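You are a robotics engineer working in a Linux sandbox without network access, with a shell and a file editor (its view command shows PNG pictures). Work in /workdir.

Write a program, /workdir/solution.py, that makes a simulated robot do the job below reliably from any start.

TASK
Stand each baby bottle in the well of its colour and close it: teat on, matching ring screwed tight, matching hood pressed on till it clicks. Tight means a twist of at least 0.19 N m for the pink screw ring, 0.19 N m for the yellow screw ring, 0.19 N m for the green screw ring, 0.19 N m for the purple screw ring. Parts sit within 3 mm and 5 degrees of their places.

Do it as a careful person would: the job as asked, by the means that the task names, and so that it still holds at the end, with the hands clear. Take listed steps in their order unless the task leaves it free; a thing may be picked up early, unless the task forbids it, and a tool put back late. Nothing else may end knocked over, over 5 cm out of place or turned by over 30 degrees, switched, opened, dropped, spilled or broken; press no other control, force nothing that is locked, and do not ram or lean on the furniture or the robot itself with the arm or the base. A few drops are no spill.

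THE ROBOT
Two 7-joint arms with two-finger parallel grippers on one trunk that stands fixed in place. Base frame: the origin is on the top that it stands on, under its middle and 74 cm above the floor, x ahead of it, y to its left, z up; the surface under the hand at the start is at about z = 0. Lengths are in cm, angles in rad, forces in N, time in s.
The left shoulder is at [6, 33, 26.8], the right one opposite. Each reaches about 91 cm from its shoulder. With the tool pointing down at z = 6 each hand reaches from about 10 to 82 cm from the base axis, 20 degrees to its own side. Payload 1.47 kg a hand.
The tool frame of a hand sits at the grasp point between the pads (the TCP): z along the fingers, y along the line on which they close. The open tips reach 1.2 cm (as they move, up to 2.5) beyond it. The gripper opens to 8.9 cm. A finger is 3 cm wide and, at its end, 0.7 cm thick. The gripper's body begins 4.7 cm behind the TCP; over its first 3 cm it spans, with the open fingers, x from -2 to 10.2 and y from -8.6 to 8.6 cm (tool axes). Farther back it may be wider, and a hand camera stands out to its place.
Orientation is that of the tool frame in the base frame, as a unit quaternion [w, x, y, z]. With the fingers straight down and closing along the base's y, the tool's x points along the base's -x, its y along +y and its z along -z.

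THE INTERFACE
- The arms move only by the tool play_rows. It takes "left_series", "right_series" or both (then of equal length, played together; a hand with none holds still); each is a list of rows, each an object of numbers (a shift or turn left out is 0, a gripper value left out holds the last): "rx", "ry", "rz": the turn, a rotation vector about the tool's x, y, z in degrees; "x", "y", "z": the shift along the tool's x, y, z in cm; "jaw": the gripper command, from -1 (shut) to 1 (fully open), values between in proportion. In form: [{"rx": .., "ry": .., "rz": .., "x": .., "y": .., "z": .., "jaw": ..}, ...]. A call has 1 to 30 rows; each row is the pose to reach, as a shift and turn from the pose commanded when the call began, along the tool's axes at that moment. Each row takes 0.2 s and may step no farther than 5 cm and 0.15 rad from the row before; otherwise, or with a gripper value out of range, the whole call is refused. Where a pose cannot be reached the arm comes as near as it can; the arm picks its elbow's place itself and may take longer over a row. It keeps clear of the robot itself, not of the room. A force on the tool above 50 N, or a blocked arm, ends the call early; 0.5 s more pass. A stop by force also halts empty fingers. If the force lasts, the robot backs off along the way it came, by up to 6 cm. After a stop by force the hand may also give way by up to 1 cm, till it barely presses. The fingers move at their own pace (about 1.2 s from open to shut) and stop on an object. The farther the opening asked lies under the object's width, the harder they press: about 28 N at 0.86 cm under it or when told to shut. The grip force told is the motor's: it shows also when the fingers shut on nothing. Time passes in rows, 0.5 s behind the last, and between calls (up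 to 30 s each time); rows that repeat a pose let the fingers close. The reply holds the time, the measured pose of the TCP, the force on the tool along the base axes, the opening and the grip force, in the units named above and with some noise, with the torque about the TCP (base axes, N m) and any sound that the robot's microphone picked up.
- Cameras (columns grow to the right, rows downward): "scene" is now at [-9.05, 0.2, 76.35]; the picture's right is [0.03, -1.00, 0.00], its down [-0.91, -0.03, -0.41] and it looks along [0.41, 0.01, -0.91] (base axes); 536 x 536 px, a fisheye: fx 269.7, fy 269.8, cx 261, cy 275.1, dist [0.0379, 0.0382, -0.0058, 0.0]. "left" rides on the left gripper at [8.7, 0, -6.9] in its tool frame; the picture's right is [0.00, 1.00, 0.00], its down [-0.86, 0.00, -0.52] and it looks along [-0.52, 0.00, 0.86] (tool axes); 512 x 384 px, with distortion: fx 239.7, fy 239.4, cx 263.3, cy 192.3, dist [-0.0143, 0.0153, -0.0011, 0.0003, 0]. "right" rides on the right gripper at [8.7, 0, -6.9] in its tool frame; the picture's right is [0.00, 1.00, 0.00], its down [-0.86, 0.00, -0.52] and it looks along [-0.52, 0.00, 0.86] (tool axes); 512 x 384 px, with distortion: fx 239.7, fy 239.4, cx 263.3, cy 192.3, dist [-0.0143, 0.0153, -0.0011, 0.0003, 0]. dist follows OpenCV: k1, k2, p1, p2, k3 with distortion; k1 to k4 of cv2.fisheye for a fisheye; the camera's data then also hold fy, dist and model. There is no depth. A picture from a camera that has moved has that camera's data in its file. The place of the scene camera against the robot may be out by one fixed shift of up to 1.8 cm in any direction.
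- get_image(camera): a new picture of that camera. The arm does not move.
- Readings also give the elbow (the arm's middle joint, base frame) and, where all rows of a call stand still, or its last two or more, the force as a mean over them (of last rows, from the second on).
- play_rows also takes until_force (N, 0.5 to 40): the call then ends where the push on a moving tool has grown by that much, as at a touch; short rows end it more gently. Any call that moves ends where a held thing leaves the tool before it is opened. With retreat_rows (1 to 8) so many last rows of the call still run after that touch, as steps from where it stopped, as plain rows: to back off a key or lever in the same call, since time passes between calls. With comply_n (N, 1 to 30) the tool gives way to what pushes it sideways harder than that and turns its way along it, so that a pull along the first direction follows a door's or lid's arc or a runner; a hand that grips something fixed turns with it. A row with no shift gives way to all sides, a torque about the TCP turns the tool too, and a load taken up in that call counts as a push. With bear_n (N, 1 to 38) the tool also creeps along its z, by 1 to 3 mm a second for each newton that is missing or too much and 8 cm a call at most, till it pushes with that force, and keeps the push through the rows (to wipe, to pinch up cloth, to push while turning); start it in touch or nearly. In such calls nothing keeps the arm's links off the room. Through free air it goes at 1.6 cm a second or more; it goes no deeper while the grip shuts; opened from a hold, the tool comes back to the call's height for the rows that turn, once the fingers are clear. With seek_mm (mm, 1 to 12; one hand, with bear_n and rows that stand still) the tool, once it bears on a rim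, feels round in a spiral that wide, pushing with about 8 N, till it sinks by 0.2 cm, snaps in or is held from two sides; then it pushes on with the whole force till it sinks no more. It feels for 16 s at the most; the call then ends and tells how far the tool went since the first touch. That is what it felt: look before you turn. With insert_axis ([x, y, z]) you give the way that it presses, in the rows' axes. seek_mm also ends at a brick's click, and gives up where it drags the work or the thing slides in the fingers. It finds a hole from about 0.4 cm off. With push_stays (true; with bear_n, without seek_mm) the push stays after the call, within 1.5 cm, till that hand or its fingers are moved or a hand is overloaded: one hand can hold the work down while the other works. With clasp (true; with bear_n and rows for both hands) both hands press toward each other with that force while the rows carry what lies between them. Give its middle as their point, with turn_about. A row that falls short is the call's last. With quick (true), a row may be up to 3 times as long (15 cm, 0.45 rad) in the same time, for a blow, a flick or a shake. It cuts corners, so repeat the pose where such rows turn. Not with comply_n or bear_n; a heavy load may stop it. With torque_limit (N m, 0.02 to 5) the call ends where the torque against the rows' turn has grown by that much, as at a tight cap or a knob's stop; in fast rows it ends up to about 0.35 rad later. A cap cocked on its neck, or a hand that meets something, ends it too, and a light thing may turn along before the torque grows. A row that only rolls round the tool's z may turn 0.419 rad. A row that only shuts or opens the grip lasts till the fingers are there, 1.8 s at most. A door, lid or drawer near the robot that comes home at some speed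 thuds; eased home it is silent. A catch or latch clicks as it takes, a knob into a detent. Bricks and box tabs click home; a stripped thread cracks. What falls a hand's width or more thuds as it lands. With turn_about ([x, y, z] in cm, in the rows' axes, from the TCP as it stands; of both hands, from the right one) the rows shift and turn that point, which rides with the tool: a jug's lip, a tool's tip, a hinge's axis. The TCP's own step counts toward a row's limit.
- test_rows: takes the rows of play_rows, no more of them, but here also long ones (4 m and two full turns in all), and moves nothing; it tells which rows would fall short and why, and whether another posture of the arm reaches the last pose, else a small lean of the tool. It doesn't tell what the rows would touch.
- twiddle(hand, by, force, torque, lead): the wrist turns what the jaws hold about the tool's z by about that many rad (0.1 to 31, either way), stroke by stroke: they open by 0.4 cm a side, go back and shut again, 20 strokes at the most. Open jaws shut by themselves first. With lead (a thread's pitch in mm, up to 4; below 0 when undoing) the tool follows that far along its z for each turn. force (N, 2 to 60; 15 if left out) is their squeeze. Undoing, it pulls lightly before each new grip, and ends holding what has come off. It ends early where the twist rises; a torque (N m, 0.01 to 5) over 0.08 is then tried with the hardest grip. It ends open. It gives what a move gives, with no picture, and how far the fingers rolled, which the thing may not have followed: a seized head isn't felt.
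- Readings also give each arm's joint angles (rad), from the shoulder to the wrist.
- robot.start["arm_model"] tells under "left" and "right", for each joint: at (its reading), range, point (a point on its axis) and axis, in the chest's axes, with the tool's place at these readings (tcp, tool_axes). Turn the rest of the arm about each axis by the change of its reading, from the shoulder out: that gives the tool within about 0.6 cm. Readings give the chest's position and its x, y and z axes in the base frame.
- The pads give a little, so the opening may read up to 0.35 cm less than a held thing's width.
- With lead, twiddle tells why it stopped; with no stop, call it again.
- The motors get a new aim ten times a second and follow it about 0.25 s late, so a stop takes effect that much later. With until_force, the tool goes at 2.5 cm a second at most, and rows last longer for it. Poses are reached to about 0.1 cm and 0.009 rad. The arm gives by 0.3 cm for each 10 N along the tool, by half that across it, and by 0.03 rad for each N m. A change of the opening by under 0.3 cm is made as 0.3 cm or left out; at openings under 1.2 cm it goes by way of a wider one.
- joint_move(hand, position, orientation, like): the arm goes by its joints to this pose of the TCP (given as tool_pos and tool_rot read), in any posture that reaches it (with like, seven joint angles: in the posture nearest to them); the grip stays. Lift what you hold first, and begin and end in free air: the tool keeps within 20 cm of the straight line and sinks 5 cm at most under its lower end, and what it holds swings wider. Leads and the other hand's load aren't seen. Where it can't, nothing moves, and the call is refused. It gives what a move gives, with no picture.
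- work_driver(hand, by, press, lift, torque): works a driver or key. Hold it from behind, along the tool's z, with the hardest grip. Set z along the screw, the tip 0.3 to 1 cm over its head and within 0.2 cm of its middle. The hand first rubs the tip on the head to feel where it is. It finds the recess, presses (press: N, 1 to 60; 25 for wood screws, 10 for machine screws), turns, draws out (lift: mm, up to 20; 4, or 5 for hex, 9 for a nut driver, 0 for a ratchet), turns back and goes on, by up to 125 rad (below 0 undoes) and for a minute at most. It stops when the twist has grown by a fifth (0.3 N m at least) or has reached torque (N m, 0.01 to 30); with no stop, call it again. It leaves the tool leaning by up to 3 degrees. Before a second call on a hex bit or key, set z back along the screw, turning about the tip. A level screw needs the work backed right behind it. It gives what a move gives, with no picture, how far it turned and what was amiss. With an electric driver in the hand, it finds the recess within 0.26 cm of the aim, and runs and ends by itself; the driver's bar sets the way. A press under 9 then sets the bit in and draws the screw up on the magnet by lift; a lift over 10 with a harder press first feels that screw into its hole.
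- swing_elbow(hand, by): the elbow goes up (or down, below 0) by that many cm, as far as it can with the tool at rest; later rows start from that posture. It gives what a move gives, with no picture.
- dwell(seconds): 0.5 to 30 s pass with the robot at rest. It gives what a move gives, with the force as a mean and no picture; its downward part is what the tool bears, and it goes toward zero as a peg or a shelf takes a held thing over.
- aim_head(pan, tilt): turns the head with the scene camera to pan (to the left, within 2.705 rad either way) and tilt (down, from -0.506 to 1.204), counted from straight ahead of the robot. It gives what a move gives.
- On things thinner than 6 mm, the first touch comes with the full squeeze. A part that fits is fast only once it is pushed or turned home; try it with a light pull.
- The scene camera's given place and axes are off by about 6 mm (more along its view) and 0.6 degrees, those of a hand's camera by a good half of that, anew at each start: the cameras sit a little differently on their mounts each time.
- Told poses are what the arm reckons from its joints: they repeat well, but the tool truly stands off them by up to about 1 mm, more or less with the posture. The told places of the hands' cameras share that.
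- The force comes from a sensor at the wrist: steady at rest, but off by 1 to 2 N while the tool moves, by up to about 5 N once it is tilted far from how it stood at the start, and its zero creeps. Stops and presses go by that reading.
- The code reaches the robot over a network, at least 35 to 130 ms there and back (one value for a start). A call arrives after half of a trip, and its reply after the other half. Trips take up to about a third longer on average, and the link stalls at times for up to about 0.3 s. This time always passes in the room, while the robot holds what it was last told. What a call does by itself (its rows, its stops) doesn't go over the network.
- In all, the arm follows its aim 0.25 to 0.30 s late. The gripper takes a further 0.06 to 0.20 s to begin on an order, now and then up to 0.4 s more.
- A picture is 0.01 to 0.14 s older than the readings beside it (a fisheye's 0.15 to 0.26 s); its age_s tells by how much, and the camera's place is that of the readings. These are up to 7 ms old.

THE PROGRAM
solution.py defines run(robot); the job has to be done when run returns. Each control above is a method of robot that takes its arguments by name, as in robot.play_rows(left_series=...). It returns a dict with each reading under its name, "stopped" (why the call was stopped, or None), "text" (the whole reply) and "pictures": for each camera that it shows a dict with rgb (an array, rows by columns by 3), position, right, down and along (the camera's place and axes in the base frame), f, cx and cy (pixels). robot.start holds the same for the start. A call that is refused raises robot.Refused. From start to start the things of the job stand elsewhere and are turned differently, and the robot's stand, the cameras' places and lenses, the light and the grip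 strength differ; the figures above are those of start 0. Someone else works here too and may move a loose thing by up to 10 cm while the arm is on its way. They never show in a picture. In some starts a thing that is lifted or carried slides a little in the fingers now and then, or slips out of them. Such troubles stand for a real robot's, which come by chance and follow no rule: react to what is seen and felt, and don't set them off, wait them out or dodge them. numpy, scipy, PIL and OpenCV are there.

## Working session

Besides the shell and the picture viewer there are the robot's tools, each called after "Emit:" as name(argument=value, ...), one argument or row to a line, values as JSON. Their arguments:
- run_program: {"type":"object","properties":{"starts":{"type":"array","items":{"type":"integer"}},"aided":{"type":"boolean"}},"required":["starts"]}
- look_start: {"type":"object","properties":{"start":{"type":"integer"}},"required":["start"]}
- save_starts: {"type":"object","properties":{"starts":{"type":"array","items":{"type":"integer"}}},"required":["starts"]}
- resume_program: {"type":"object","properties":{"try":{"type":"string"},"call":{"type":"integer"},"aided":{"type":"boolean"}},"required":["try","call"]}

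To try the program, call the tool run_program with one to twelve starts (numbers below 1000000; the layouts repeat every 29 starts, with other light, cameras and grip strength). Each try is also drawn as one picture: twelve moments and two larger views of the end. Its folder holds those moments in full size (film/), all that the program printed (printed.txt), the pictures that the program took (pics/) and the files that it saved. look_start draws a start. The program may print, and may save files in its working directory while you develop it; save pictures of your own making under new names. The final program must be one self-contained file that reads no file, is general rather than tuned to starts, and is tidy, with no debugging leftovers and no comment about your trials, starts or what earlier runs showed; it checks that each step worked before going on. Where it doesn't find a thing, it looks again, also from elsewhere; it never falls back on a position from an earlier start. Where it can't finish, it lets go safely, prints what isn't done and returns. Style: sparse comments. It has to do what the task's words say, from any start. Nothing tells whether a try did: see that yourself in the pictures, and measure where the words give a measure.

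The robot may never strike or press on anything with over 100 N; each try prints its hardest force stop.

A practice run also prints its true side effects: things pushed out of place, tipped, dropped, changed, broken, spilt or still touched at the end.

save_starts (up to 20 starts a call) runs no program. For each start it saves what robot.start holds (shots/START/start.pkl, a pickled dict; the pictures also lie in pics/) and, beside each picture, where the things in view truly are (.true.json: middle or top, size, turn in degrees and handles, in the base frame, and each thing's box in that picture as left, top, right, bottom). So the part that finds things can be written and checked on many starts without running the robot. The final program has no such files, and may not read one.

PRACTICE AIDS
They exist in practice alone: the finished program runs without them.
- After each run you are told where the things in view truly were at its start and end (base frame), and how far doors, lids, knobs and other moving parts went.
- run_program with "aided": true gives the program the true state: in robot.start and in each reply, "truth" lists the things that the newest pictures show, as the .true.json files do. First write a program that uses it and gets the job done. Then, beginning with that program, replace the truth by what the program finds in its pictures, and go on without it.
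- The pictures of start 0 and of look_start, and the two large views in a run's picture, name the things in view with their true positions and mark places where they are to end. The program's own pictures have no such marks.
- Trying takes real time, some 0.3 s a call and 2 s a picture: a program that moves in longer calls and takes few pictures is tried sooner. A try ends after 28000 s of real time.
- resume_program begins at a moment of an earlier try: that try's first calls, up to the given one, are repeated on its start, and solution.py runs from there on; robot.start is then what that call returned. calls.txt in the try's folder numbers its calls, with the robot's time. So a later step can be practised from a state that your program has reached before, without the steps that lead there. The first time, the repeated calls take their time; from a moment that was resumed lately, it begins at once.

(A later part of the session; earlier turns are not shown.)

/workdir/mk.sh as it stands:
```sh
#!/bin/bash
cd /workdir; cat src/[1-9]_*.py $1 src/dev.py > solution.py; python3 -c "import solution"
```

```bash
cd /workdir && cat src/2_vision.py; ./mk.sh
```

```text
# ---------------------------------------------------------------- pictures

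class View:
    """A hand camera's picture as colour maps, with NaN where the hand hides the scene."""

    def __init__(self, picture, tool, width, gains, mount):
        self.picture, self.tool, self.width = picture, tool, width
        u, _, v = np.linalg.svd(np.array([picture["right"], picture["down"], picture["along"]], float))
        self.told_axes = u @ v
        self.set_mount(mount)
        hue, sat, val = cv2.split(cv2.cvtColor(
            cv2.GaussianBlur(picture["rgb"].astype(np.float32) * np.float32(gains), (0, 0), 0.6), cv2.COLOR_RGB2HSV))
        hue = np.where(hue < 12, hue + 360, hue)
        # Table, greys and amber lie on one line of tints; the other colours are told by their distance from it.
        aside = np.abs(sat * np.sin(np.radians(hue - TABLE_HUE)))
        vivid, distinct = ramp(sat, 0.13, 0.3) * ramp(sat * val, 5, 12), ramp(aside, 0.06, 0.2) * ramp(aside * val, 2, 6)
        self.colours = {name: (vivid if name in ("amber", "yellow", "table") else distinct)
                        * ramp(hue, low - 5, low + 5) * ramp(hue, high + 5, high - 5) for name, (low, high) in HUES.items()}
        self.colours["pale"] = ramp(sat, 0.38, 0.22) * ramp(val, 35, 60)
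        self.mask_hand()

    def set_mount(self, mount):
        """mount: the camera's shift, turn and zoom against what it is told to be."""
        self.eye = np.array(self.picture["position"], float) + mount[:3] @ self.told_axes
        self.axes = turn(mount[3:6]) @ self.told_axes
        self.focal = np.array([self.picture["f"], self.picture["fy"]]) * (1 + mount[6])

    def mask_hand(self):
        hidden = np.zeros(self.picture["rgb"].shape[:2], np.uint8)
        hidden[int(0.9 * len(hidden)):] = 1
        position, axes = self.tool
        for finger in finger_shapes(self.width):
            pixels = self.project(position + finger @ axes.T)
            cv2.fillConvexPoly(hidden, cv2.convexHull(np.int32(np.clip(pixels, -2000, 2000))), 1)
        self.maps = {name: np.float32(np.where(hidden, np.nan, values)) for name, values in self.colours.items()}

    def without(self, *shapes):
        """The same view with these convex shapes hidden too."""
        hidden = np.zeros(self.picture["rgb"].shape[:2], np.uint8)
        for shape in shapes:
            cv2.fillConvexPoly(hidden, cv2.convexHull(np.int32(np.clip(self.project(shape), -2000, 2000))), 1)
        view = copy(self)
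        view.maps = {name: np.where(hidden, np.float32("nan"), values) for name, values in self.maps.items()}
        return view

    def project(self, points):
        local = (points - self.eye) @ self.axes.T
        x, y = np.moveaxis(local[..., :2] / np.maximum(local[..., 2:], 0.5), -1, 0)
        k1, k2, p1, p2, k3 = self.picture["dist"]
        r2 = np.minimum(x * x + y * y, 4)
        gain = 1 + r2 * (k1 + r2 * (k2 + r2 * k3))
        bent = np.stack([x * gain + 2 * p1 * x * y + p2 * (r2 + 2 * x * x),
                         y * gain + 2 * p2 * x * y + p1 * (r2 + 2 * y * y)], -1)
        return bent * self.focal + [self.picture["cx"], self.picture["cy"]]

    def sample(self, colour, points):
        pixels = np.float32(np.nan_to_num(self.project(points), nan=-9.0)).reshape(-1, 2)
        rows = np.resize(pixels, (len(pixels) // 1024 + 1, 1024, 2))
        values = cv2.remap(self.maps[colour], rows, None, cv2.INTER_LINEAR, borderValue=np.nan)
        return values.ravel()[:len(pixels)].reshape(points.shape[:-1])


def tone(colour):
    """The colour map that shows a part; teats and yellow parts share one."""
    return "amber" if colour in (None, "yellow") else colour


def white_gains(pictures):
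    """Gains that give the table top its own tint."""
    pixels = np.concatenate([p["rgb"][:240:4, ::4].reshape(-1, 3) for p in pictures]).astype(np.float32)
    hue, sat, _ = cv2.cvtColor(pixels[None], cv2.COLOR_RGB2HSV)[0].T
    table = pixels[(hue > 195) & (hue < 240) & (sat > 0.25)]
    if len(table) < 500:
        return np.ones(3)
    return np.clip(TABLE_TINT / np.median(table / table[:, 1:2], axis=0), 0.8, 1.25)


# ---------------------------------------------------------------- outlines
# Each outline is a set of edge points with outward normals square to the line of sight, for many poses at once.

def silhouette(profile, foot, axis, eye, count):
    radius, height = profile.T
    sight = unit(foot + axis * height.mean() - eye)
    side = unit(np.cross(sight, axis + [1e-4, 2e-4, 0]))
    angles = np.linspace(0, 2 * np.pi, count, endpoint=False)[:, None]
    normals = ways = np.cos(angles) * side + np.sin(angles) * np.cross(sight, side)
    for _ in range(3):
        along = dot(normals, axis)
        radial = normals - along * axis
        corner = np.argmax(np.linalg.norm(radial, axis=-1, keepdims=True) * radius + along * height, axis=-1)
        points = foot + axis * height[corner, None] + unit(radial) * radius[corner, None]
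        normals = unit(ways - sight * dot(ways, points - eye) / dot(sight, points - eye))
    return points, normals


def near_side(radius, foot, axis, eye, shares):
    """Directions round a cylinder; shares of -1 and 1 are the ends of the side that the eye sees."""
    towards = eye - foot - axis * dot(eye - foot, axis)
    distance = np.linalg.norm(towards, axis=-1, keepdims=True)
    angles = np.arccos(radius / np.where(distance > 1.3 * radius, distance, np.nan)) * np.array(shares)[:, None]
    return np.cos(angles) * unit(towards) + np.sin(angles) * np.cross(axis, unit(towards))


def circle_edge(radius, height, radial, outward, foot, axis, eye):
    """Points of a circle, their normals, and how far a step along `outward` is foreshortened."""
    points = foot + axis * height + radial * radius
    normals = unit(np.cross(np.cross(axis, radial), points - eye))
    scale = dot(normals, outward)
    return points, normals * np.sign(scale), np.abs(scale)


def outlines(kind, colour, foot, axis, eye, count):
    """A list of (colour map, points, normals, depth of the coloured area behind each point)."""
    foot, axis = foot[:, None], np.broadcast_to(axis, foot.shape)[:, None]
    if kind == "well":
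        radial = circle(count)
        edges = [circle_edge(r, 0, radial, sign * radial, foot, axis, eye) for r, sign in zip(RIM, (-1, 1))]
        points, normals, scale = (np.concatenate(e, 1) for e in zip(*edges))
        return [(colour, points, normals, scale * (RIM[1] - RIM[0]))]
    points, normals = silhouette(PROFILES[kind], foot, axis, eye, count)
    if kind != "bottle":
        return [(tone(colour), points, normals, 0 * points[..., :1] + 1.0)]
    radial = near_side(BAND_RADIUS, foot, axis, eye, np.linspace(-0.8, 0.8, count // 2))
    edges = [circle_edge(BAND_RADIUS, h, radial, sign * axis, foot, axis, eye) for h, sign in zip(BAND, (-1, 1))]
    ends = near_side(BAND_RADIUS, foot, axis, eye, np.repeat([-1, 1], count // 8))
    heights = np.tile(np.linspace(BAND[0] + 0.4, BAND[1] - 0.4, count // 8), 2)[:, None]
    edges.append((foot + axis * heights + ends * BAND_RADIUS, ends, 0 * ends[..., :1] + 0.3))
    band = [np.concatenate(e, 1) for e in zip(*edges)]
    return [(tone(colour), band[0], band[1], band[2] * (BAND[1] - BAND[0])),
            ("pale", points, normals, 0 * points[..., :1] + 1.0)]


def match(view, kind, colour, feet, axes=UP, slack=0.45):
    """For each pose, how well its outline shows (0 to 1) and which share of it is in view."""
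    scores, shares = [], []
    for name, points, normals, depth in outlines(kind, colour, feet, axes, view.eye, 16):
        inside = view.sample(name, points - normals * np.minimum(slack, depth / 2))
        edge = inside * (1 - view.sample(name, points + normals * slack))
        seen = np.isfinite(edge).sum(1)
        scores.append(np.nansum(edge, 1) / np.maximum(seen, 1))
        shares.append(seen / edge.shape[1])
    if kind == "well":
        return scores[0], shares[0]
    sight = feet + axes * PROFILES[kind][-1, 1] - view.eye
    slant = np.linalg.norm(np.cross(unit(sight), axes), axis=1)
    if kind == "bottle":
        band, body = scores
        clear = ramp(slant * view.focal[0] * (BAND[1] - BAND[0]) / np.linalg.norm(sight, axis=1), 3, 6)
        return clear * band * (0.6 + 0.6 * body) + (1 - clear) * (0.65 * body + 0.35 * band), shares[1]
    middle = np.nan_to_num(view.sample(name, feet + axes * (1.0 if kind == "ring" else 2.0)), nan=0.5)
    wrong = middle * ramp(slant, 0.85, 0.7) if kind == "ring" else 1 - middle
    return scores[0] * (1 - 0.4 * wrong), shares[0]


def evidence(views, kind, colour, feet, axes=UP, slack=0.45):
    """Support over several views; a view in which the thing is hidden counts only a little against it."""
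    total = np.zeros(len(feet))
    for view in views:
        score, share = match(view, kind, colour, feet, axes, slack)
        total += np.maximum(score - 0.45, -0.12) * ramp(share, 0.35, 0.8)
    return total


def grid(centre, half, step):
    """Points on a level rectangle."""
    x, y = (np.arange(-h, h + step / 2, step) for h in np.broadcast_to(half, 2))
    return centre + np.stack(np.meshgrid(x, y, [0.0]), -1).reshape(-1, 3)


def best_poses(views, kind, colour, feet, axes, count):
    """The best few well separated poses, as (evidence, foot, axis)."""
    total = np.concatenate([evidence(views, kind, colour, feet[i:i + 4000], axes[i:i + 4000])
                            for i in range(0, len(feet), 4000)] + [[]])
    found = []
    while len(found) < count and len(total) and total.max() > 0:
        best = total.argmax()
        found.append((total[best], feet[best], axes[best]))
        total[np.linalg.norm(feet - feet[best], axis=1) < 3.5] = 0
    return found


def search(views, kind, colour, feet, count=1):
    """Where among these places the thing stands upright."""
    name = colour if kind == "well" else tone(colour)
    height, spread, least = {"well": (0, 3.3, 2.5), "bottle": (np.mean(BAND), 2.6, 0.25)}.get(kind, (1.0, 1.8, 2))
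    probes = feet[:, None] + UP * height + spread * circle(6)
    feet = feet[np.max([np.nansum(view.sample(name, probes), 1) for view in views], 0) > least]
    return best_poses(views, kind, colour, feet, np.broadcast_to(UP, feet.shape), count)


def search_fallen(views, kind, colour, spots, count):
    """Where the part lies on its side or its head, with its waist over one of these spots."""
    found = []
    for degrees, height in FALLEN[kind]:
        axes = tilted(degrees, 24)
        waists = spots + UP * (height + WAIST[kind] * axes[0, 2])
        probes = waists[:, None] + np.r_[circle(6), 2 * circle(9)]
        shown = sum(np.nansum(view.sample(tone(colour), probes), 1) > (0.8 if kind == "bottle" else 3) for view in views)
        waists = waists[shown >= 2]
        feet = (waists[:, None] - axes * WAIST[kind]).reshape(-1, 3)
        found += best_poses(views, kind, colour, feet, np.tile(axes, (len(waists), 1)), count)
    return found


def edge_offsets(view, name, points, normals, depth, span):
    """How far along each normal the colour really ends, and how clear that edge is."""
    steps = np.linspace(-1, 1, 17) * span
    gap = np.minimum(0.2, depth[:, None] / 2)
    line = points[:, None] + normals[:, None] * steps[:, None]
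    drop = view.sample(name, line - normals[:, None] * gap) - view.sample(name, line + normals[:, None] * gap)
    drop = np.nan_to_num(drop)
    best = np.argmax(drop - 0.15 * np.abs(steps) / span, 1)
    clarity = drop[np.arange(len(drop)), best]
    near = np.abs(steps - steps[best, None]) <= 2 * gap[..., 0]
    weights = np.maximum(drop - 0.5 * clarity[:, None], 0) * near + 1e-9
    return (weights * steps).sum(1) / weights.sum(1), ramp(clarity, 0.25, 0.7)


def fit(views, kind, colour, foot, axis, shifts, pivots=(), about=None, squash=np.eye(3), clear_foot=False):
    """Fits the outline to the pictures, free to shift along `shifts` and to turn about `pivots`.

    Each of these is as long as the error that may be expected. `squash` deforms a soft part about its foot.
    A bottle is fitted by its band and, with `clear_foot`, by its foot too.
    Returns the foot, the axis and the share of the outline in view that lies on an edge.
    """
    shifts, pivots = np.reshape(shifts, (-1, 3)), np.reshape(pivots, (-1, 3))
    about, unsquash = foot if about is None else about, np.linalg.inv(squash)
    moved = np.zeros(len(shifts) + len(pivots) + 1)
    for span in (0.7, 0.5, 0.35, 0.25, 0.25):
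        rows = []
        edges = [(view, *edge) for view in views
                 for edge in outlines(kind, colour, foot[None], axis, foot + unsquash @ (view.eye - foot), 64)]
        for view, name, points, normals, depth in edges:
            points, normals = foot + (points[0] - foot) @ squash, unit(normals[0] @ unsquash)
            seen = np.isfinite(view.sample(name, points + span * normals))
            if name == "pale":
                seen &= clear_foot & ((points - foot) @ axis < 1)
            points, normals = points[seen], normals[seen]
            offsets, weights = edge_offsets(view, name, points, normals, depth[0, seen], span)
            blur = np.linalg.norm(points - view.eye, axis=1) * 0.5 / view.focal[0]
            rows.append(np.c_[normals @ shifts.T, np.cross(points - about, normals) @ pivots.T, blur,
                              offsets - blur * moved[-1], weights])
        rows = np.concatenate(rows)
        slopes, offsets, weights = rows[:, :-2], rows[:, -2], rows[:, -1]
        step = np.zeros(len(moved))
        for tolerance in (span, span / 2, span / 4):
            trust = 100 * weights / (1 + ((offsets - slopes @ step) / tolerance) ** 2) ** 2
            step = np.linalg.solve(slopes.T * trust @ slopes + np.eye(len(step)), slopes.T * trust @ offsets - moved)
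        moved += step
        shift, spin = step[:len(shifts)] @ shifts, turn(step[len(shifts):-1] @ pivots)
        foot, axis, about = about + shift + spin @ (foot - about), spin @ axis, about + shift
    on_edge = (weights > 0.3) & (np.abs(offsets - slopes @ step) < 0.12)
    return foot, axis, on_edge.sum() / max(len(rows), 24)


def refit(views, kind, colour, foot, axis):
    """Fits a part that rests on the table, whichever way it lies."""
    lying = abs(axis[2]) < 0.9
    return fit(views, kind, colour, foot, axis, LEVEL, 0.3 * UP * lying, foot + axis * WAIST[kind], clear_foot=lying)


def likeness(views, kind, colour, foot, axis):
    """How closely a fitted pose matches, near views counting most; which way up a ring lies shows by its hole."""
    scores, weights = [], []
    for view in views:
        (score,), (share,) = match(view, kind, colour, foot[None], axis, 0.2)
        if kind == "ring" and abs(axis[2]) > 0.9:
            inner, outer = (view.sample(tone(colour), foot + axis * 1.7 + circle(16) * radius) for radius in (1.2, 1.85))
            score += np.nan_to_num(outer - inner).mean()
        scores.append(np.nan_to_num(score))
        weights.append(ramp(share, 0.5, 0.9) / np.linalg.norm(view.eye - foot) + 1e-9)
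    return np.average(scores, weights=weights)


def how_it_lies(views, kind, colour, foot, axis):
    """The foot and axis that suit the views best, of all ways in which the part could rest about there."""
    half, standing, lying = PROFILES[kind][-1, 1] / 2, [], [(np.inf, foot, axis)]
    spots = grid((foot + axis * half) * [1, 1, 0], 1.5, 0.5)
    for degrees, height in [(0, 0.0)] + FALLEN[kind]:
        for way in tilted(degrees, 12):
            feet = spots + UP * height - way * [1, 1, 0] * half
            poses = best_poses(views, kind, colour, feet, np.broadcast_to(way, feet.shape), 1)
            (lying if degrees % 180 else standing).extend(poses)
    starts = standing + sorted(lying, key=lambda pose: -pose[0])[:6]
    poses = [refit(views, kind, colour, *start[1:])[:2] for start in starts]
    debug("ways", [(pose[1], likeness(views, kind, colour, *pose)) for pose in poses])
    return max(poses, key=lambda pose: likeness(views, kind, colour, *pose))


def calibrate(views, wells):
    """The camera's mount and the wells' places that explain several views of the rack."""
    middle = np.mean(list(wells.values()), 0)
    along = np.linalg.svd(np.array(list(wells.values())) - middle)[2][0]
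    order = sorted(wells, key=lambda colour: wells[colour] @ along)

    def layout(pose):
        return {colour: np.r_[pose[:2], RACK_TOP] + level(pose[2]) * WELL_PITCH * (i - 1.5)
                for i, colour in enumerate(order)}

    def misfit(values):
        places = layout(values[7:])
        for view in views:
            view.set_mount(values[:7])
        errors = [(view.project(places[colour]) - pixel) * weight for view, colour, pixel, weight in sightings]
        return np.concatenate(errors + [values[:7] / [0.5, 0.5, 0.5, 0.01, 0.01, 0.01, 0.005]])

    values = np.r_[np.zeros(7), middle[:2], np.arctan2(along[1], along[0])]
    for half in (2.0, 0.5):
        sightings = []
        for view in views:
            view.set_mount(values[:7])
            view.mask_hand()
            for colour, place in layout(values[7:]).items():
                for _, start, _ in search([view], "well", colour, grid(place, half, 0.25)):
                    found, _, quality = fit([view], "well", colour, start, UP, LEVEL)
                    if quality > 0.5 and match(view, "well", colour, found[None])[1][0] > 0.7:
                        sightings.append((view, colour, view.project(found), 2.5 * quality))
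        if len(sightings) < 6:
            return None
        values = least_squares(misfit, values, loss="soft_l1", f_scale=2.0, x_scale="jac").x
    error = np.median(np.abs(misfit(values)[:-7]))
    debug("calibration", len(sightings), "sightings, error", error, values)
    return (values[:7], layout(values[7:])) if error < 2.0 else None


def find_card(views):
    """The folded leaflet that stands behind the parts: its middle and the way it faces, or None."""
    sides = np.linspace(0.04, 0.5, 6)[:, None] * [CARD[0] / 2, 0, CARD[2]]
    front = np.linspace(-0.47, 0.47, 14)[:, None] * [0, CARD[1], 0]
    points = np.r_[front, sides + [0, CARD[1] / 2, 0], sides - [0, CARD[1] / 2, 0]] - [CARD[0] / 2, 0, 0]
    inward = np.repeat([unit(np.array([CARD[0] / 2, 0, CARD[2]])) * 2, [0, -1, 0], [0, 1, 0]], [14, 6, 6], 0)
    outward = np.repeat([[-1.2, 0, 0], [0, 1, 0], [0, -1, 0]], [14, 6, 6], 0)
    feet, best = grid(np.array([58.0, 0, 0]), (14, 55), 1.0)[:, None], (0.8, None)
    for yaw in np.radians(np.arange(-30, 31, 3)):
        inner, outer = (feet + (points + step) @ turn(UP * yaw).T for step in (inward, outward))
        total = sum(np.nansum(view.sample("pale", inner) * view.sample("table", outer), 1) for view in views) / 26
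        if total.max() > best[0]:
            best = (total.max(), (feet[total.argmax(), 0], yaw))
    debug("card", best)
    return best[1]
```

Emit:
run_program(
  starts=[3,5,6,7,8,15,2,9,10,11],
  aided=true,
)

```text
start 3: the program ran to its end; ended at 874 s after 515 calls; force stops 0; side effects: none; picture: runs/033_start3/film.png
truly, at the start (base frame, cm): pink baby bottle middle [33.8, -26.0, 5.8], turned -39.0 degrees; bottle teat middle [29.8, 28.8, 2.2], turned -146.0 degrees; yellow baby bottle middle [32.2, 16.5, 5.8], turned -81.0 degrees; bottle teat middle [8.5, -22.8, 2.2], turned 177.0 degrees; green baby bottle middle [35.9, -48.3, 5.8], turned -153.0 degrees; bottle teat middle [36.4, -36.8, 2.2], turned -138.0 degrees; purple baby bottle middle [45.9, -5.4, 5.8], turned -97.0 degrees; bottle teat middle [37.0, 8.1, 2.2], turned 4.0 degrees; pink screw ring middle [54.8, -27.5, 0.9], turned 114.0 degrees; pink bottle hood middle [6.9, 20.5, 2.3], turned 26.0 degrees; yellow screw ring middle [10.2, -14.5, 0.9], turned -32.0 degrees; yellow bottle hood middle [45.6, 31.9, 2.3], turned 34.0 degrees; green screw ring middle [37.5, 0.4, 0.9], turned -25.0 degrees; green bottle hood middle [27.7, -36.2, 2.3], turned 24.0 degrees; purple screw ring middle [22.1, 32.2, 0.9], turned -81.0 degrees; purple bottle hood middle [39.0, -14.0, 2.3], turned -72.0 degrees
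truly, at the end (base frame, cm): pink baby bottle middle [25.0, 13.2, 6.6], turned -136.0 degrees; yellow baby bottle middle [25.1, 4.4, 6.6], turned 114.0 degrees; bottle teat middle [25.1, -4.3, 14.1], turned 37.0 degrees; green baby bottle middle [25.1, -4.4, 6.6], turned 159.0 degrees; purple baby bottle middle [25.0, -13.2, 6.6], turned 154.0 degrees; pink screw ring middle [25.0, 13.2, 12.1], turned -152.0 degrees; pink bottle hood middle [25.0, 13.2, 14.8], turned 64.0 degrees; yellow screw ring middle [25.1, 4.4, 12.1], turned 3.0 degrees; yellow bottle hood middle [25.1, 4.4, 14.8], turned -6.0 degrees; green screw ring middle [25.1, -4.4, 12.1], turned 30.0 degrees; green bottle hood middle [25.1, -4.4, 14.8], turned 95.0 degrees; purple screw ring middle [25.0, -13.2, 12.1], turned -46.0 degrees; purple bottle hood middle [25.0, -13.2, 14.8], turned -34.0 degrees
pink: done
yellow: done
green: done
purple: done

start 5: the program ran to its end; ended at 868 s after 507 calls; force stops 0; side effects: none; picture: runs/033_start5/film.png
truly, at the start (base frame, cm): pink baby bottle middle [42.5, -11.0, 5.8], turned 154.0 degrees; bottle teat middle [35.5, 0.7, 2.2], turned -25.0 degrees; yellow baby bottle middle [16.0, 26.0, 5.8], turned 92.0 degrees; bottle teat middle [24.9, -21.9, 2.2], turned 179.0 degrees; green baby bottle middle [55.6, -28.6, 5.8], turned 91.0 degrees; bottle teat middle [28.7, -47.2, 2.2], turned 21.0 degrees; purple baby bottle middle [40.1, 24.1, 5.8], turned 11.0 degrees; bottle teat middle [32.0, 20.1, 2.2], turned 169.0 degrees; pink screw ring middle [42.3, -33.4, 0.9], turned 126.0 degrees; pink bottle hood middle [43.8, 4.6, 2.3], turned 90.0 degrees; yellow screw ring middle [19.4, -34.7, 0.9], turned 8.0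 degrees; yellow bottle hood middle [34.6, 36.5, 2.3], turned 13.0 degrees; green screw ring middle [8.7, -13.1, 0.9], turned 127.0 degrees; green bottle hood middle [30.0, -35.6, 2.3], turned -104.0 degrees; purple screw ring middle [17.9, 36.0, 0.9], turned -112.0 degrees; purple bottle hood middle [33.9, -20.3, 2.3], turned -159.0 degrees
truly, at the end (base frame, cm): pink baby bottle middle [25.0, 13.3, 6.6], turned 15.0 degrees; yellow baby bottle middle [25.0, 4.4, 6.6], turned -57.0 degrees; bottle teat middle [25.2, -4.3, 14.1], turned 58.0 degrees; green baby bottle middle [25.1, -4.3, 6.6], turned -19.0 degrees; purple baby bottle middle [25.1, -13.3, 6.6], turned -171.0 degrees; pink screw ring middle [25.0, 13.3, 12.2], turned -109.0 degrees; pink bottle hood middle [25.0, 13.3, 14.8], turned 85.0 degrees; yellow screw ring middle [25.0, 4.4, 12.1], turned 159.0 degrees; yellow bottle hood middle [25.0, 4.4, 14.8], turned -45.0 degrees; green screw ring middle [25.1, -4.3, 12.1], turned 157.0 degrees; green bottle hood middle [25.1, -4.3, 14.8], turned -45.0 degrees; purple screw ring middle [25.1, -13.3, 12.1], turned -152.0 degrees; purple bottle hood middle [25.1, -13.3, 14.8], turned -144.0 degrees
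pink: done
yellow: done
green: done
purple: done

start 6: the program ran to its end; ended at 929 s after 517 calls; force stops 0; side effects: none; picture: runs/033_start6/film.png
truly, at the start (base frame, cm): pink baby bottle middle [39.3, -26.0, 5.8], turned 8.0 degrees; bottle teat middle [8.4, 22.3, 2.2], turned 48.0 degrees; yellow baby bottle middle [42.4, 48.4, 5.8], turned -27.0 degrees; bottle teat middle [19.9, -15.7, 2.2], turned -174.0 degrees; green baby bottle middle [31.3, -9.6, 5.8], turned 178.0 degrees; bottle teat middle [10.5, 0.6, 2.2], turned 49.0 degrees; purple baby bottle middle [42.4, -3.8, 5.8], turned 63.0 degrees; bottle teat middle [40.4, 14.9, 2.2], turned 59.0 degrees; pink screw ring middle [27.6, -29.3, 0.9], turned 112.0 degrees; pink bottle hood middle [43.2, 32.4, 2.3], turned 177.0 degrees; yellow screw ring middle [44.1, -39.8, 0.9], turned -65.0 degrees; yellow bottle hood middle [28.9, 51.6, 2.3], turned 22.0 degrees; green screw ring middle [34.6, 24.4, 0.9], turned 135.0 degrees; green bottle hood middle [12.1, -10.5, 2.3], turned 70.0 degrees; purple screw ring middle [25.8, 37.3, 0.9], turned 64.0 degrees; purple bottle hood middle [32.7, -2.2, 2.3], turned -176.0 degrees
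truly, at the end (base frame, cm): pink baby bottle middle [25.0, 23.3, 6.6], turned -54.0 degrees; yellow baby bottle middle [25.1, 14.5, 6.6], turned 133.0 degrees; green baby bottle middle [25.1, 5.6, 6.6], turned 43.0 degrees; purple baby bottle middle [25.1, -3.3, 6.6], turned -78.0 degrees; pink screw ring middle [25.0, 23.3, 12.2], turned -136.0 degrees; pink bottle hood middle [25.0, 23.3, 14.8], turned 146.0 degrees; yellow screw ring middle [25.1, 14.5, 12.1], turned 64.0 degrees; yellow bottle hood middle [25.1, 14.5, 14.8], turned -64.0 degrees; green screw ring middle [25.1, 5.6, 12.1], turned 170.0 degrees; green bottle hood middle [25.1, 5.6, 14.8], turned 89.0 degrees; purple screw ring middle [25.1, -3.3, 12.1], turned 52.0 degrees; purple bottle hood middle [25.1, -3.3, 14.8], turned 176.0 degrees; leaflet middle [59.6, 12.1, 13.3], turned -91.0 degrees
pink: done
yellow: done
green: done
purple: done

start 7: the program ran to its end; ended at 1336 s after 755 calls; force stops 0; side effects: none; picture: runs/033_start7/film.png
truly, at the start (base frame, cm): pink baby bottle middle [36.9, 26.0, 5.8], turned -99.0 degrees; bottle teat middle [47.7, 61.5, 2.2], turned -114.0 degrees; yellow baby bottle middle [11.9, 55.5, 5.8], turned -83.0 degrees; bottle teat middle [34.7, -18.9, 2.2], turned 70.0 degrees; green baby bottle middle [23.6, -16.8, 5.8], turned 109.0 degrees; bottle teat middle [37.1, -9.3, 2.2], turned 137.0 degrees; purple baby bottle middle [33.0, 6.4, 5.8], turned -148.0 degrees; bottle teat middle [11.3, 22.9, 2.2], turned 116.0 degrees; pink screw ring middle [44.2, -22.2, 0.9], turned 169.0 degrees; pink bottle hood middle [31.8, 47.0, 2.3], turned 64.0 degrees; yellow screw ring middle [21.3, -6.7, 0.9], turned 142.0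 degrees; yellow bottle hood middle [46.0, 50.1, 2.3], turned 150.0 degrees; green screw ring middle [38.0, 34.0, 0.9], turned 102.0 degrees; green bottle hood middle [11.7, -23.3, 2.3], turned -128.0 degrees; purple bottle hood middle [43.6, 4.3, 2.3], turned -107.0 degrees; leaflet middle [61.0, 20.5, 13.3], turned -92.0 degrees
truly, at the end (base frame, cm): pink baby bottle middle [25.1, 33.3, 6.6], turned 142.0 degrees; yellow baby bottle middle [25.1, 24.5, 6.6], turned 29.0 degrees; bottle teat middle [25.2, 6.9, 14.1], turned 87.0 degrees; green baby bottle middle [25.1, 15.5, 6.6], turned 7.0 degrees; purple baby bottle middle [25.1, 6.9, 6.6], turned -152.0 degrees; pink bottle hood middle [25.1, 33.3, 14.8], turned 35.0 degrees; yellow screw ring middle [25.1, 24.5, 12.2], turned -113.0 degrees; yellow bottle hood middle [25.1, 24.5, 14.8], turned 99.0 degrees; green bottle hood middle [25.1, 15.5, 14.8], turned -132.0 degrees; purple screw ring middle [25.3, 6.7, 13.3], turned 15.0 degrees; purple bottle hood middle [43.6, 4.3, 2.3], turned -107.0 degrees
Setback: the purple ring does not go into its place
Setback: no ring was found
Setback: no ring was found
Setback: no ring was found
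Setback: no ring was found
Setback: no ring was found
pink: done
yellow: done
green: done
purple: not done: ring screwed tight, hood clicked on

start 8: the program ran to its end; ended at 928 s after 520 calls; force stops 0; side effects: none; picture: runs/033_start8/film.png
truly, at the start (base frame, cm): pink baby bottle middle [30.7, -45.5, 5.8], turned -94.0 degrees; bottle teat middle [32.0, 19.4, 2.2], turned -81.0 degrees; yellow baby bottle middle [29.5, 11.1, 5.8], turned 115.0 degrees; bottle teat middle [33.4, -6.8, 2.2], turned 59.0 degrees; green baby bottle middle [31.8, -30.9, 5.8], turned 53.0 degrees; bottle teat middle [22.1, -41.2, 2.2], turned -103.0 degrees; purple baby bottle middle [40.1, 13.5, 5.8], turned -90.0 degrees; bottle teat middle [38.3, 6.0, 2.2], turned -17.0 degrees; pink screw ring middle [40.0, -44.0, 0.9], turned -170.0 degrees; pink bottle hood middle [42.4, -12.4, 2.3], turned 179.0 degrees; yellow screw ring middle [49.3, -54.1, 0.9], turned 25.0 degrees; yellow bottle hood middle [35.7, 28.7, 2.3], turned -44.0 degrees; green screw ring middle [9.8, 8.1, 0.9], turned -16.0 degrees; green bottle hood middle [49.0, -35.6, 2.3], turned -133.0 degrees; purple screw ring middle [14.2, 25.2, 0.9], turned -176.0 degrees; purple bottle hood middle [42.6, -2.7, 2.3], turned -42.0 degrees
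truly, at the end (base frame, cm): pink baby bottle middle [25.0, 3.3, 6.6], turned -136.0 degrees; yellow baby bottle middle [25.1, -5.5, 6.6], turned -19.0 degrees; bottle teat middle [25.1, -14.2, 14.1], turned -74.0 degrees; green baby bottle middle [25.1, -14.3, 6.6], turned -41.0 degrees; purple baby bottle middle [25.1, -23.2, 6.6], turned 104.0 degrees; pink screw ring middle [25.0, 3.3, 12.1], turned -40.0 degrees; pink bottle hood middle [25.0, 3.3, 14.8], turned -151.0 degrees; yellow screw ring middle [25.1, -5.5, 12.1], turned 135.0 degrees; yellow bottle hood middle [25.1, -5.5, 14.8], turned -95.0 degrees; green screw ring middle [25.1, -14.3, 12.1], turned -21.0 degrees; green bottle hood middle [25.1, -14.3, 14.8], turned -90.0 degrees; purple screw ring middle [25.1, -23.2, 12.1], turned -101.0 degrees; purple bottle hood middle [25.1, -23.2, 14.8], turned -54.0 degrees; leaflet middle [59.9, -7.9, 13.3], turned -93.0 degrees
pink: done
yellow: done
green: done
purple: done

start 15: the program ran to its end; ended at 943 s after 568 calls; force stops 0; side effects: none; picture: runs/033_start15/film.png
truly, at the start (base frame, cm): pink baby bottle middle [28.9, -9.5, 5.8], turned -149.0 degrees; bottle teat middle [43.5, 52.8, 2.2], turned 63.0 degrees; yellow baby bottle middle [13.2, 65.5, 5.8], turned 105.0 degrees; bottle teat middle [15.6, 28.7, 2.2], turned -33.0 degrees; green baby bottle middle [10.4, 11.4, 5.8], turned 146.0 degrees; bottle teat middle [43.9, -10.2, 2.2], turned 123.0 degrees; purple baby bottle middle [29.4, 56.8, 5.8], turned -107.0 degrees; bottle teat middle [43.5, 36.0, 2.2], turned -2.0 degrees; pink screw ring middle [38.7, 27.8, 0.9], turned 124.0 degrees; yellow screw ring middle [17.3, 0.1, 0.9], turned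 -60.0 degrees; yellow bottle hood middle [46.2, 71.1, 2.3], turned -46.0 degrees; green screw ring middle [16.2, 20.3, 0.9], turned -85.0 degrees; green bottle hood middle [36.5, 17.5, 2.3], turned 42.0 degrees; purple screw ring middle [35.5, 46.2, 0.9], turned -20.0 degrees; purple bottle hood middle [42.0, 5.7, 2.3], turned 178.0 degrees; leaflet middle [61.8, 39.7, 13.3], turned -96.0 degrees
truly, at the end (base frame, cm): pink baby bottle middle [25.0, 43.2, 6.6], turned 165.0 degrees; yellow baby bottle middle [24.9, 34.5, 6.6], turned -150.0 degrees; green baby bottle middle [24.9, 25.5, 6.6], turned 53.0 degrees; purple baby bottle middle [24.9, 16.8, 6.6], turned 39.0 degrees; pink screw ring middle [25.0, 43.2, 12.1], turned -155.0 degrees; pink bottle hood middle [25.0, 43.2, 14.8], turned 105.0 degrees; yellow screw ring middle [24.9, 34.5, 12.1], turned 66.0 degrees; yellow bottle hood middle [24.9, 34.5, 14.8], turned -85.0 degrees; green screw ring middle [24.9, 25.5, 12.1], turned -19.0 degrees; green bottle hood middle [24.9, 25.5, 14.8], turned 44.0 degrees; purple screw ring middle [24.9, 16.8, 12.1], turned -24.0 degrees; purple bottle hood middle [24.9, 16.8, 14.8], turned 178.0 degrees
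pink: done
yellow: done
green: done
purple: done

start 2: the program ran to its end; ended at 836 s after 511 calls; force stops 0; side effects: none; picture: runs/033_start2/film.png
truly, at the start (base frame, cm): pink baby bottle middle [36.4, -1.8, 5.8], turned 78.0 degrees; bottle teat middle [40.4, 33.5, 2.2], turned 78.0 degrees; yellow baby bottle middle [50.0, 41.3, 5.8], turned -80.0 degrees; bottle teat middle [47.2, -31.1, 2.2], turned 9.0 degrees; green baby bottle middle [41.6, -18.7, 5.8], turned -105.0 degrees; bottle teat middle [17.7, -0.2, 2.2], turned -152.0 degrees; purple baby bottle middle [38.8, 7.3, 5.8], turned -126.0 degrees; bottle teat middle [39.9, 16.8, 2.2], turned 14.0 degrees; pink screw ring middle [38.4, -51.5, 0.9], turned 161.0 degrees; pink bottle hood middle [17.9, 8.5, 2.3], turned 41.0 degrees; yellow screw ring middle [16.0, -23.4, 0.9], turned 48.0 degrees; yellow bottle hood middle [32.3, 38.7, 2.3], turned -65.0 degrees; green screw ring middle [4.5, 20.2, 0.9], turned 120.0 degrees; green bottle hood middle [20.3, -45.1, 2.3], turned 161.0 degrees; purple screw ring middle [18.2, 28.8, 0.9], turned -62.0 degrees; purple bottle hood middle [40.5, -10.7, 2.3], turned -93.0 degrees
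truly, at the end (base frame, cm): pink baby bottle middle [25.1, 13.3, 6.6], turned -48.0 degrees; yellow baby bottle middle [25.1, 4.4, 6.6], turned 74.0 degrees; green baby bottle middle [25.1, -4.5, 6.6], turned 124.0 degrees; bottle teat middle [25.0, -4.5, 14.1], turned 105.0 degrees; purple baby bottle middle [25.1, -13.2, 6.6], turned 72.0 degrees; pink screw ring middle [25.1, 13.3, 12.1], turned -54.0 degrees; pink bottle hood middle [25.1, 13.3, 14.8], turned 84.0 degrees; yellow screw ring middle [25.1, 4.4, 12.1], turned 144.0 degrees; yellow bottle hood middle [25.1, 4.4, 14.8], turned -124.0 degrees; green screw ring middle [25.1, -4.5, 12.2], turned -160.0 degrees; green bottle hood middle [25.1, -4.5, 14.8], turned -104.0 degrees; purple screw ring middle [25.1, -13.2, 12.1], turned -67.0 degrees; purple bottle hood middle [25.1, -13.2, 14.8], turned -94.0 degrees
pink: done
yellow: done
green: done
purple: done

start 9: the program ran to its end; ended at 1230 s after 667 calls; force stops 0; side effects: none; picture: runs/033_start9/film.png
truly, at the start (base frame, cm): pink baby bottle middle [43.2, -28.0, 5.8], turned -18.0 degrees; bottle teat middle [35.1, -0.4, 2.2], turned -101.0 degrees; yellow baby bottle middle [8.3, 7.9, 5.8], turned 47.0 degrees; bottle teat middle [43.1, -19.9, 2.2], turned -140.0 degrees; green baby bottle middle [29.1, -37.2, 5.8], turned -107.0 degrees; bottle teat middle [34.3, -54.1, 2.2], turned 126.0 degrees; purple baby bottle middle [45.3, -5.6, 5.8], turned -92.0 degrees; bottle teat middle [16.2, -4.2, 2.2], turned 14.0 degrees; pink screw ring middle [20.4, -40.3, 0.9], turned 178.0 degrees; pink bottle hood middle [37.4, 15.8, 2.3], turned 149.0 degrees; yellow bottle hood middle [41.5, 29.2, 2.3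], turned -111.0 degrees; green screw ring middle [33.0, -10.4, 0.9], turned 84.0 degrees; green bottle hood middle [6.2, -20.7, 2.3], turned -112.0 degrees; purple screw ring middle [28.7, 31.3, 0.9], turned 80.0 degrees; purple bottle hood middle [41.9, -43.7, 2.3], turned 44.0 degrees; leaflet middle [60.5, -3.7, 13.3], turned -92.0 degrees
truly, at the end (base frame, cm): pink baby bottle middle [24.9, 3.3, 6.6], turned -109.0 degrees; yellow baby bottle middle [25.0, -5.6, 6.6], turned -44.0 degrees; bottle teat middle [25.2, -14.4, 14.1], turned 116.0 degrees; green baby bottle middle [25.1, -14.5, 6.6], turned 168.0 degrees; purple baby bottle middle [25.1, -23.1, 6.6], turned 133.0 degrees; pink screw ring middle [24.9, 3.3, 12.2], turned -58.0 degrees; pink bottle hood middle [24.9, 3.3, 14.8], turned 138.0 degrees; yellow screw ring middle [25.0, -5.6, 12.1], turned -73.0 degrees; yellow bottle hood middle [25.0, -5.6, 14.8], turned -166.0 degrees; green screw ring middle [25.1, -14.5, 12.1], turned 73.0 degrees; green bottle hood middle [25.1, -14.5, 14.8], turned -147.0 degrees; purple screw ring middle [25.1, -23.1, 12.1], turned 94.0 degrees; purple bottle hood middle [25.1, -23.1, 14.8], turned 85.0 degrees; leaflet middle [60.5, -3.7, 13.3], turned -92.0 degrees
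Setback: the teat does not go into its place
Setback: the green ring does not go into its place
pink: done
yellow: done
green: done
purple: done

start 10: the program ran to its end; ended at 873 s after 501 calls; force stops 0; side effects: none; picture: runs/033_start10/film.png
truly, at the start (base frame, cm): pink baby bottle middle [37.2, -16.8, 5.8], turned 65.0 degrees; bottle teat middle [18.9, 23.4, 2.2], turned -68.0 degrees; yellow baby bottle middle [43.6, 17.3, 5.8], turned 71.0 degrees; bottle teat middle [34.5, 3.2, 2.2], turned -17.0 degrees; green baby bottle middle [17.5, -33.8, 5.8], turned 92.0 degrees; bottle teat middle [28.3, -24.3, 2.2], turned 103.0 degrees; purple baby bottle middle [42.1, -7.9, 5.8], turned -166.0 degrees; bottle teat middle [46.1, -16.8, 2.2], turned -25.0 degrees; pink screw ring middle [49.1, -31.8, 0.9], turned 91.0 degrees; pink bottle hood middle [14.9, 7.0, 2.3], turned -152.0 degrees; yellow screw ring middle [39.7, -26.6, 0.9], turned 168.0 degrees; yellow bottle hood middle [44.8, 26.8, 2.3], turned 157.0 degrees; green screw ring middle [43.1, 8.3, 0.9], turned -10.0 degrees; green bottle hood middle [11.4, -16.3, 2.3], turned -102.0 degrees; purple screw ring middle [23.6, 31.0, 0.9], turned 4.0 degrees; leaflet middle [60.6, -4.8, 13.3], turned -89.0 degrees
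truly, at the end (base frame, cm): pink baby bottle middle [25.0, 13.2, 6.6], turned -63.0 degrees; yellow baby bottle middle [25.1, 4.5, 6.6], turned -77.0 degrees; green baby bottle middle [25.1, -4.3, 6.6], turned -76.0 degrees; purple baby bottle middle [25.1, -13.3, 6.6], turned 72.0 degrees; bottle teat middle [25.1, -4.2, 14.1], turned -143.0 degrees; pink screw ring middle [25.0, 13.2, 12.1], turned -146.0 degrees; pink bottle hood middle [25.0, 13.2, 14.8], turned -123.0 degrees; yellow screw ring middle [25.1, 4.5, 12.1], turned -92.0 degrees; yellow bottle hood middle [25.1, 4.5, 14.8], turned 113.0 degrees; green screw ring middle [25.1, -4.3, 12.1], turned 41.0 degrees; green bottle hood middle [25.1, -4.3, 14.8], turned -107.0 degrees; purple screw ring middle [25.1, -13.3, 12.2], turned 5.0 degrees; purple bottle hood middle [25.1, -13.3, 14.8], turned 30.0 degrees; leaflet middle [60.6, -4.8, 13.3], turned -89.0 degrees
pink: done
yellow: done
green: done
purple: done

start 11: the program ran to its end; ended at 866 s after 509 calls; force stops 0; side effects: none; picture: runs/033_start11/film.png
truly, at the start (base frame, cm): pink baby bottle middle [12.9, 7.4, 5.8], turned -119.0 degrees; bottle teat middle [29.0, 70.4, 2.2], turned 155.0 degrees; bottle teat middle [33.5, 43.6, 2.2], turned 157.0 degrees; green baby bottle middle [37.3, -2.1, 5.8], turned -81.0 degrees; bottle teat middle [43.7, 15.8, 2.2], turned 90.0 degrees; purple baby bottle middle [37.9, 51.4, 5.8], turned -179.0 degrees; bottle teat middle [34.5, 28.0, 2.2], turned -27.0 degrees; pink screw ring middle [39.9, -10.6, 0.9], turned -103.0 degrees; pink bottle hood middle [42.8, 35.2, 2.3], turned -25.0 degrees; yellow screw ring middle [25.2, -15.4, 0.9], turned 36.0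 degrees; yellow bottle hood middle [5.7, 49.5, 2.3], turned -55.0 degrees; green screw ring middle [48.1, 62.8, 0.9], turned -40.0 degrees; green bottle hood middle [24.1, 0.9, 2.3], turned -91.0 degrees; purple screw ring middle [28.3, 57.8, 0.9], turned -39.0 degrees; purple bottle hood middle [46.7, 9.2, 2.3], turned -92.0 degrees; leaflet middle [58.6, 35.0, 13.3], turned -88.0 degrees
truly, at the end (base frame, cm): pink baby bottle middle [25.0, 43.2, 6.6], turned -144.0 degrees; yellow baby bottle middle [25.1, 34.5, 6.6], turned 168.0 degrees; green baby bottle middle [25.0, 25.7, 6.6], turned -105.0 degrees; purple baby bottle middle [25.1, 16.7, 6.6], turned -15.0 degrees; pink screw ring middle [25.0, 43.2, 12.1], turned 31.0 degrees; pink bottle hood middle [25.0, 43.2, 14.8], turned -35.0 degrees; yellow screw ring middle [25.1, 34.5, 12.2], turned 163.0 degrees; yellow bottle hood middle [25.1, 34.5, 14.8], turned -143.0 degrees; green screw ring middle [25.0, 25.7, 12.2], turned -20.0 degrees; green bottle hood middle [25.0, 25.7, 14.8], turned -51.0 degrees; purple screw ring middle [25.1, 16.7, 12.1], turned -74.0 degrees; purple bottle hood middle [25.1, 16.7, 14.8], turned -103.0 degrees
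pink: done
yellow: done
green: done
purple: done
```

```bash
cd /workdir; grep -n "SETBACK\|=====" runs/033_start7/notes.txt | head -60; grep -v "\] test\|^$" runs/033_start7/notes.txt | awk '/===== purple teat/,/SETBACK/' | cut -c1-230 | grep -v "turned\|pressed" | tail -80
```

```text
33:[45] ===== pink bottle
46:[65] ===== yellow bottle
59:[85] ===== green bottle
72:[106] ===== purple bottle
85:[127] ===== pink teat
99:[146] ===== yellow teat
119:[174] ===== green teat
133:[194] ===== purple teat
148:[215] ===== pink ring
163:[239] ===== pink ring
176:[271] ===== yellow ring
190:[292] ===== yellow ring
203:[324] ===== green ring
217:[345] ===== green ring
230:[377] ===== purple ring
269:[421] SETBACK the purple ring does not go into its place 
273:[468] ===== purple ring
274:[468] SETBACK no ring was found 
278:[512] ===== purple ring
279:[512] SETBACK no ring was found 
283:[556] ===== pink hood
297:[578] ===== yellow hood
311:[599] ===== green hood
325:[621] ===== purple ring
326:[621] SETBACK no ring was found 
330:[666] ===== purple ring
331:[666] SETBACK no ring was found 
335:[710] ===== purple ring
336:[710] SETBACK no ring was found 
[236] sought [ 0.26  0.03 -0.02] [-0.2 -1.   1.5] stopped in row 6 (left hand): it sank and bears again, or is held from two sides; the commanded pose is now the measured one
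[239] seat bottle pink quality 0.69 shift [ 0.05 -0.17  0.  ] [25.04 33.16  0.8 ]
[239] check ([25.09 33.23 11.85], [-0.    0.05  1.  ], 0.89)
[239] ===== pink ring
[243] screw left fold 0 span 5.24 cost 1.96
[244] seat bottle pink quality 0.90 shift [0.05 0.04 0.  ] [25.09 33.2   0.8 ]
[271] seat bottle pink quality 0.72 shift [0.04 0.17 0.  ] [25.13 33.37  0.8 ]
[271] check ([25.14 33.36 11.3 ], [-0.03  0.08  1.  ], 0.83)
[271] ===== yellow ring
[276] pick yellow ring [0. 0. 1.] left lean 0.00 fold 0 cost 0.01
[277] locate yellow ring 1.50 score 0.55 quality 1.00 [21.3  -6.62  0.  ]
[281] locate yellow ring 1.50 score 0.55 quality 1.00 [21.32 -6.64  0.  ]
[284] in hand yellow ring quality 1.00 shift [ 0.03 -0.03  0.  ] pivot 0.00 foot [21.35 -6.59 -0.  ]
[285] carry at 19.96 goal cost 0.77
[287] in hand yellow ring quality 0.79 shift [-0.01  0.05  0.02] pivot -0.55 foot [25.19 24.43 17.41]
[287] seat bottle yellow quality 0.64 shift [-0.04 -0.07  0.  ] [24.98 24.34  0.8 ]
[287] seat teat yellow quality 1.00 shift [0.06 0.09 0.  ] [25.05 24.43 11.9 ]
[289] put yellow ring True high -0.05 off [ 0.12 -0.02 -0.05] [-0.2 -0.9  1.4]
[292] seat bottle yellow quality 0.41 shift [ 0.04 -0.08  0.  ] [25.08 24.35  0.8 ]
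[292] check ([25.18 24.42 11.85], [-0.01  0.04  1.  ], 0.88)
[292] ===== yellow ring
[296] screw left fold 0 span 5.24 cost 1.67
[297] seat bottle yellow quality 0.66 shift [0.03 0.03 0.  ] [25.11 24.38  0.8 ]
[324] seat bottle yellow quality 0.33 shift [ 0.07 -0.01  0.  ] [25.18 24.37  0.8 ]
[324] check ([24.99 24.48 11.3 ], [0.03 0.06 1.  ], 0.81)
[324] ===== green ring
[328] pick green ring [0. 0. 1.] left lean 0.00 fold 0 cost 0.07
[329] locate green ring 1.50 score 0.55 quality 1.00 [38.01 34.08  0.  ]
[333] locate green ring 1.50 score 0.55 quality 1.00 [38.02 34.03  0.  ]
[337] in hand green ring quality 1.00 shift [ 0.04 -0.02  0.  ] pivot 0.00 foot [38.06 34.07  0.  ]
[338] carry at 19.96 goal cost 0.13
[340] in hand green ring quality 1.00 shift [-0.03 -0.01  0.  ] pivot -0.01 foot [24.93 15.63 17.43]
[340] seat bottle green quality 0.81 shift [0.02 0.11 0.  ] [25.08 15.73  0.8 ]
[340] seat teat green quality 0.77 shift [ 0.03 -0.06  0.  ] [25.11 15.68 11.9 ]
[342] put green ring True high -0.01 off [-0.    0.02 -0.01] [ 0.4 -0.9  1.6]
[345] seat bottle green quality 0.72 shift [-0.06  0.08  0.  ] [25.05 15.75  0.8 ]
[345] check ([25.05 15.74 11.85], [ 0.05 -0.05  1.  ], 0.95)
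[345] ===== green ring
[349] screw left fold 0 span 5.24 cost 0.99
[350] seat bottle green quality 0.68 shift [0.02 0.01 0.  ] [25.07 15.76  0.8 ]
[377] seat bottle green quality 0.78 shift [ 0.04 -0.17  0.  ] [25.12 15.59  0.8 ]
[377] check ([25.13 15.57 11.3 ], [0.03 0.07 1.  ], 0.88)
[377] ===== purple ring
[381] pick purple ring [0. 0. 1.] left lean 27.00 fold 0 cost 3.72
[382] locate purple ring 1.50 score 0.55 quality 1.00 [ 7.79 45.6   0.  ]
[386] locate purple ring 1.50 score 0.55 quality 1.00 [ 7.81 45.62  0.  ]
[389] in hand purple ring quality 0.97 shift [ 0.02  0.01 -0.01] pivot 0.00 foot [ 7.86 45.64 -0.  ]
[390] carry at 20.42 goal cost 2.38
[392] in hand purple ring quality 0.97 shift [-0.22 -0.   -0.19] pivot 0.78 foot [24.96  6.75 17.74]
[392] seat bottle purple quality 0.74 shift [0.   0.06 0.  ] [25.01  6.77  0.8 ]
[392] seat teat purple quality 1.00 shift [ 0.02 -0.08  0.  ] [25.03  6.69 11.9 ]
[394] put purple ring True high 1.20 off [ 0.05 -0.03  1.2 ] [ 0.9 -1.1  1.3]
[395] sought [ 0.02 -0.11  0.72] [ 0.3 -0.6  7.2] None
[397] in hand purple ring quality 0.72 shift [-0.06 -0.01 -0.09] pivot 2.89 foot [24.96  6.74 16.95]
[397] seat bottle purple quality 0.82 shift [0.   0.09 0.  ] [25.03  6.78  0.8 ]
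[397] seat teat purple quality 1.00 shift [ 0.03 -0.07  0.  ] [25.06  6.71 11.9 ]
[399] put purple ring True high 1.10 off [-0.02 -0.04  1.1 ] [ 0.8 -1.   1.8]
[400] sought [-0.13 -0.05  0.34] [ 0.7 -1.   1.7] stopped in row 6 (left hand): it sank and bears again, or is held from two sides; the commanded pose is now the measured one
[402] in hand purple ring quality 0.88 shift [ 0.   -0.    0.01] pivot 2.40 foot [24.98  6.66 17.08]
[402] seat bottle purple quality 0.82 shift [-0.07  0.1   0.  ] [24.99  6.81  0.8 ]
[402] seat teat purple quality 1.00 shift [-0.08  0.04  0.  ] [24.91  6.84 11.9 ]
[404] put purple ring True high 0.90 off [-0.01 -0.04  0.9 ] [ 0.7 -1.   1.1]
[405] sought [ 0.15 -0.21  0.63] [-0.3 -1.   8.2] None
[407] in hand purple ring quality 0.67 shift [-0.03  0.   -0.04] pivot 1.86 foot [24.87  6.93 16.82]
[407] seat bottle purple quality 0.86 shift [ 0.14 -0.03  0.  ] [25.05  6.82  0.8 ]
[407] seat teat purple quality 1.00 shift [-0.06  0.02  0.  ] [24.99  6.84 11.9 ]
[409] put purple ring True high 0.92 off [-0.01 -0.09  0.92] [ 0.5 -1.2  2.2]
[410] sought [ 0.09 -0.36  0.59] [ 1.  -0.5  7.8] None
[412] in hand purple ring quality 0.71 shift [-0.03  0.01 -0.02] pivot 1.47 foot [25.05  7.02 16.81]
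[412] seat bottle purple quality 0.88 shift [0.02 0.08 0.  ] [25.01  6.92  0.8 ]
[412] seat teat purple quality 1.00 shift [-0.07  0.05  0.  ] [24.95  6.97 11.9 ]
[414] put purple ring True high 1.05 off [ 0.08 -0.02  1.05] [ 0.9 -1.2  1.2]
[415] sought [0.06 0.   0.76] [ 1.9 -1.3  5.3] None
[417] slid? 0.58 ([24.42  7.57 16.66], [-0.01  0.01  1.  ], 0.92)
[417] in hand purple ring quality 0.92 shift [-0.44  0.02  0.53] pivot 0.94 foot [24.42  7.57 16.66]
[417] seat bottle purple quality 0.89 shift [ 0.08 -0.06  0.  ] [25.02  6.91  0.8 ]
[417] seat teat purple quality 0.95 shift [-0.05  0.04  0.  ] [24.97  6.95 11.9 ]
[419] put purple ring True high 1.11 off [-0.01  0.05  1.11] [ 0.6 -0.4  3.9]
[420] sought [0.15 0.04 0.57] [-1.  -1.6  6.9] None
[421] SETBACK the purple ring does not go into its place 
```

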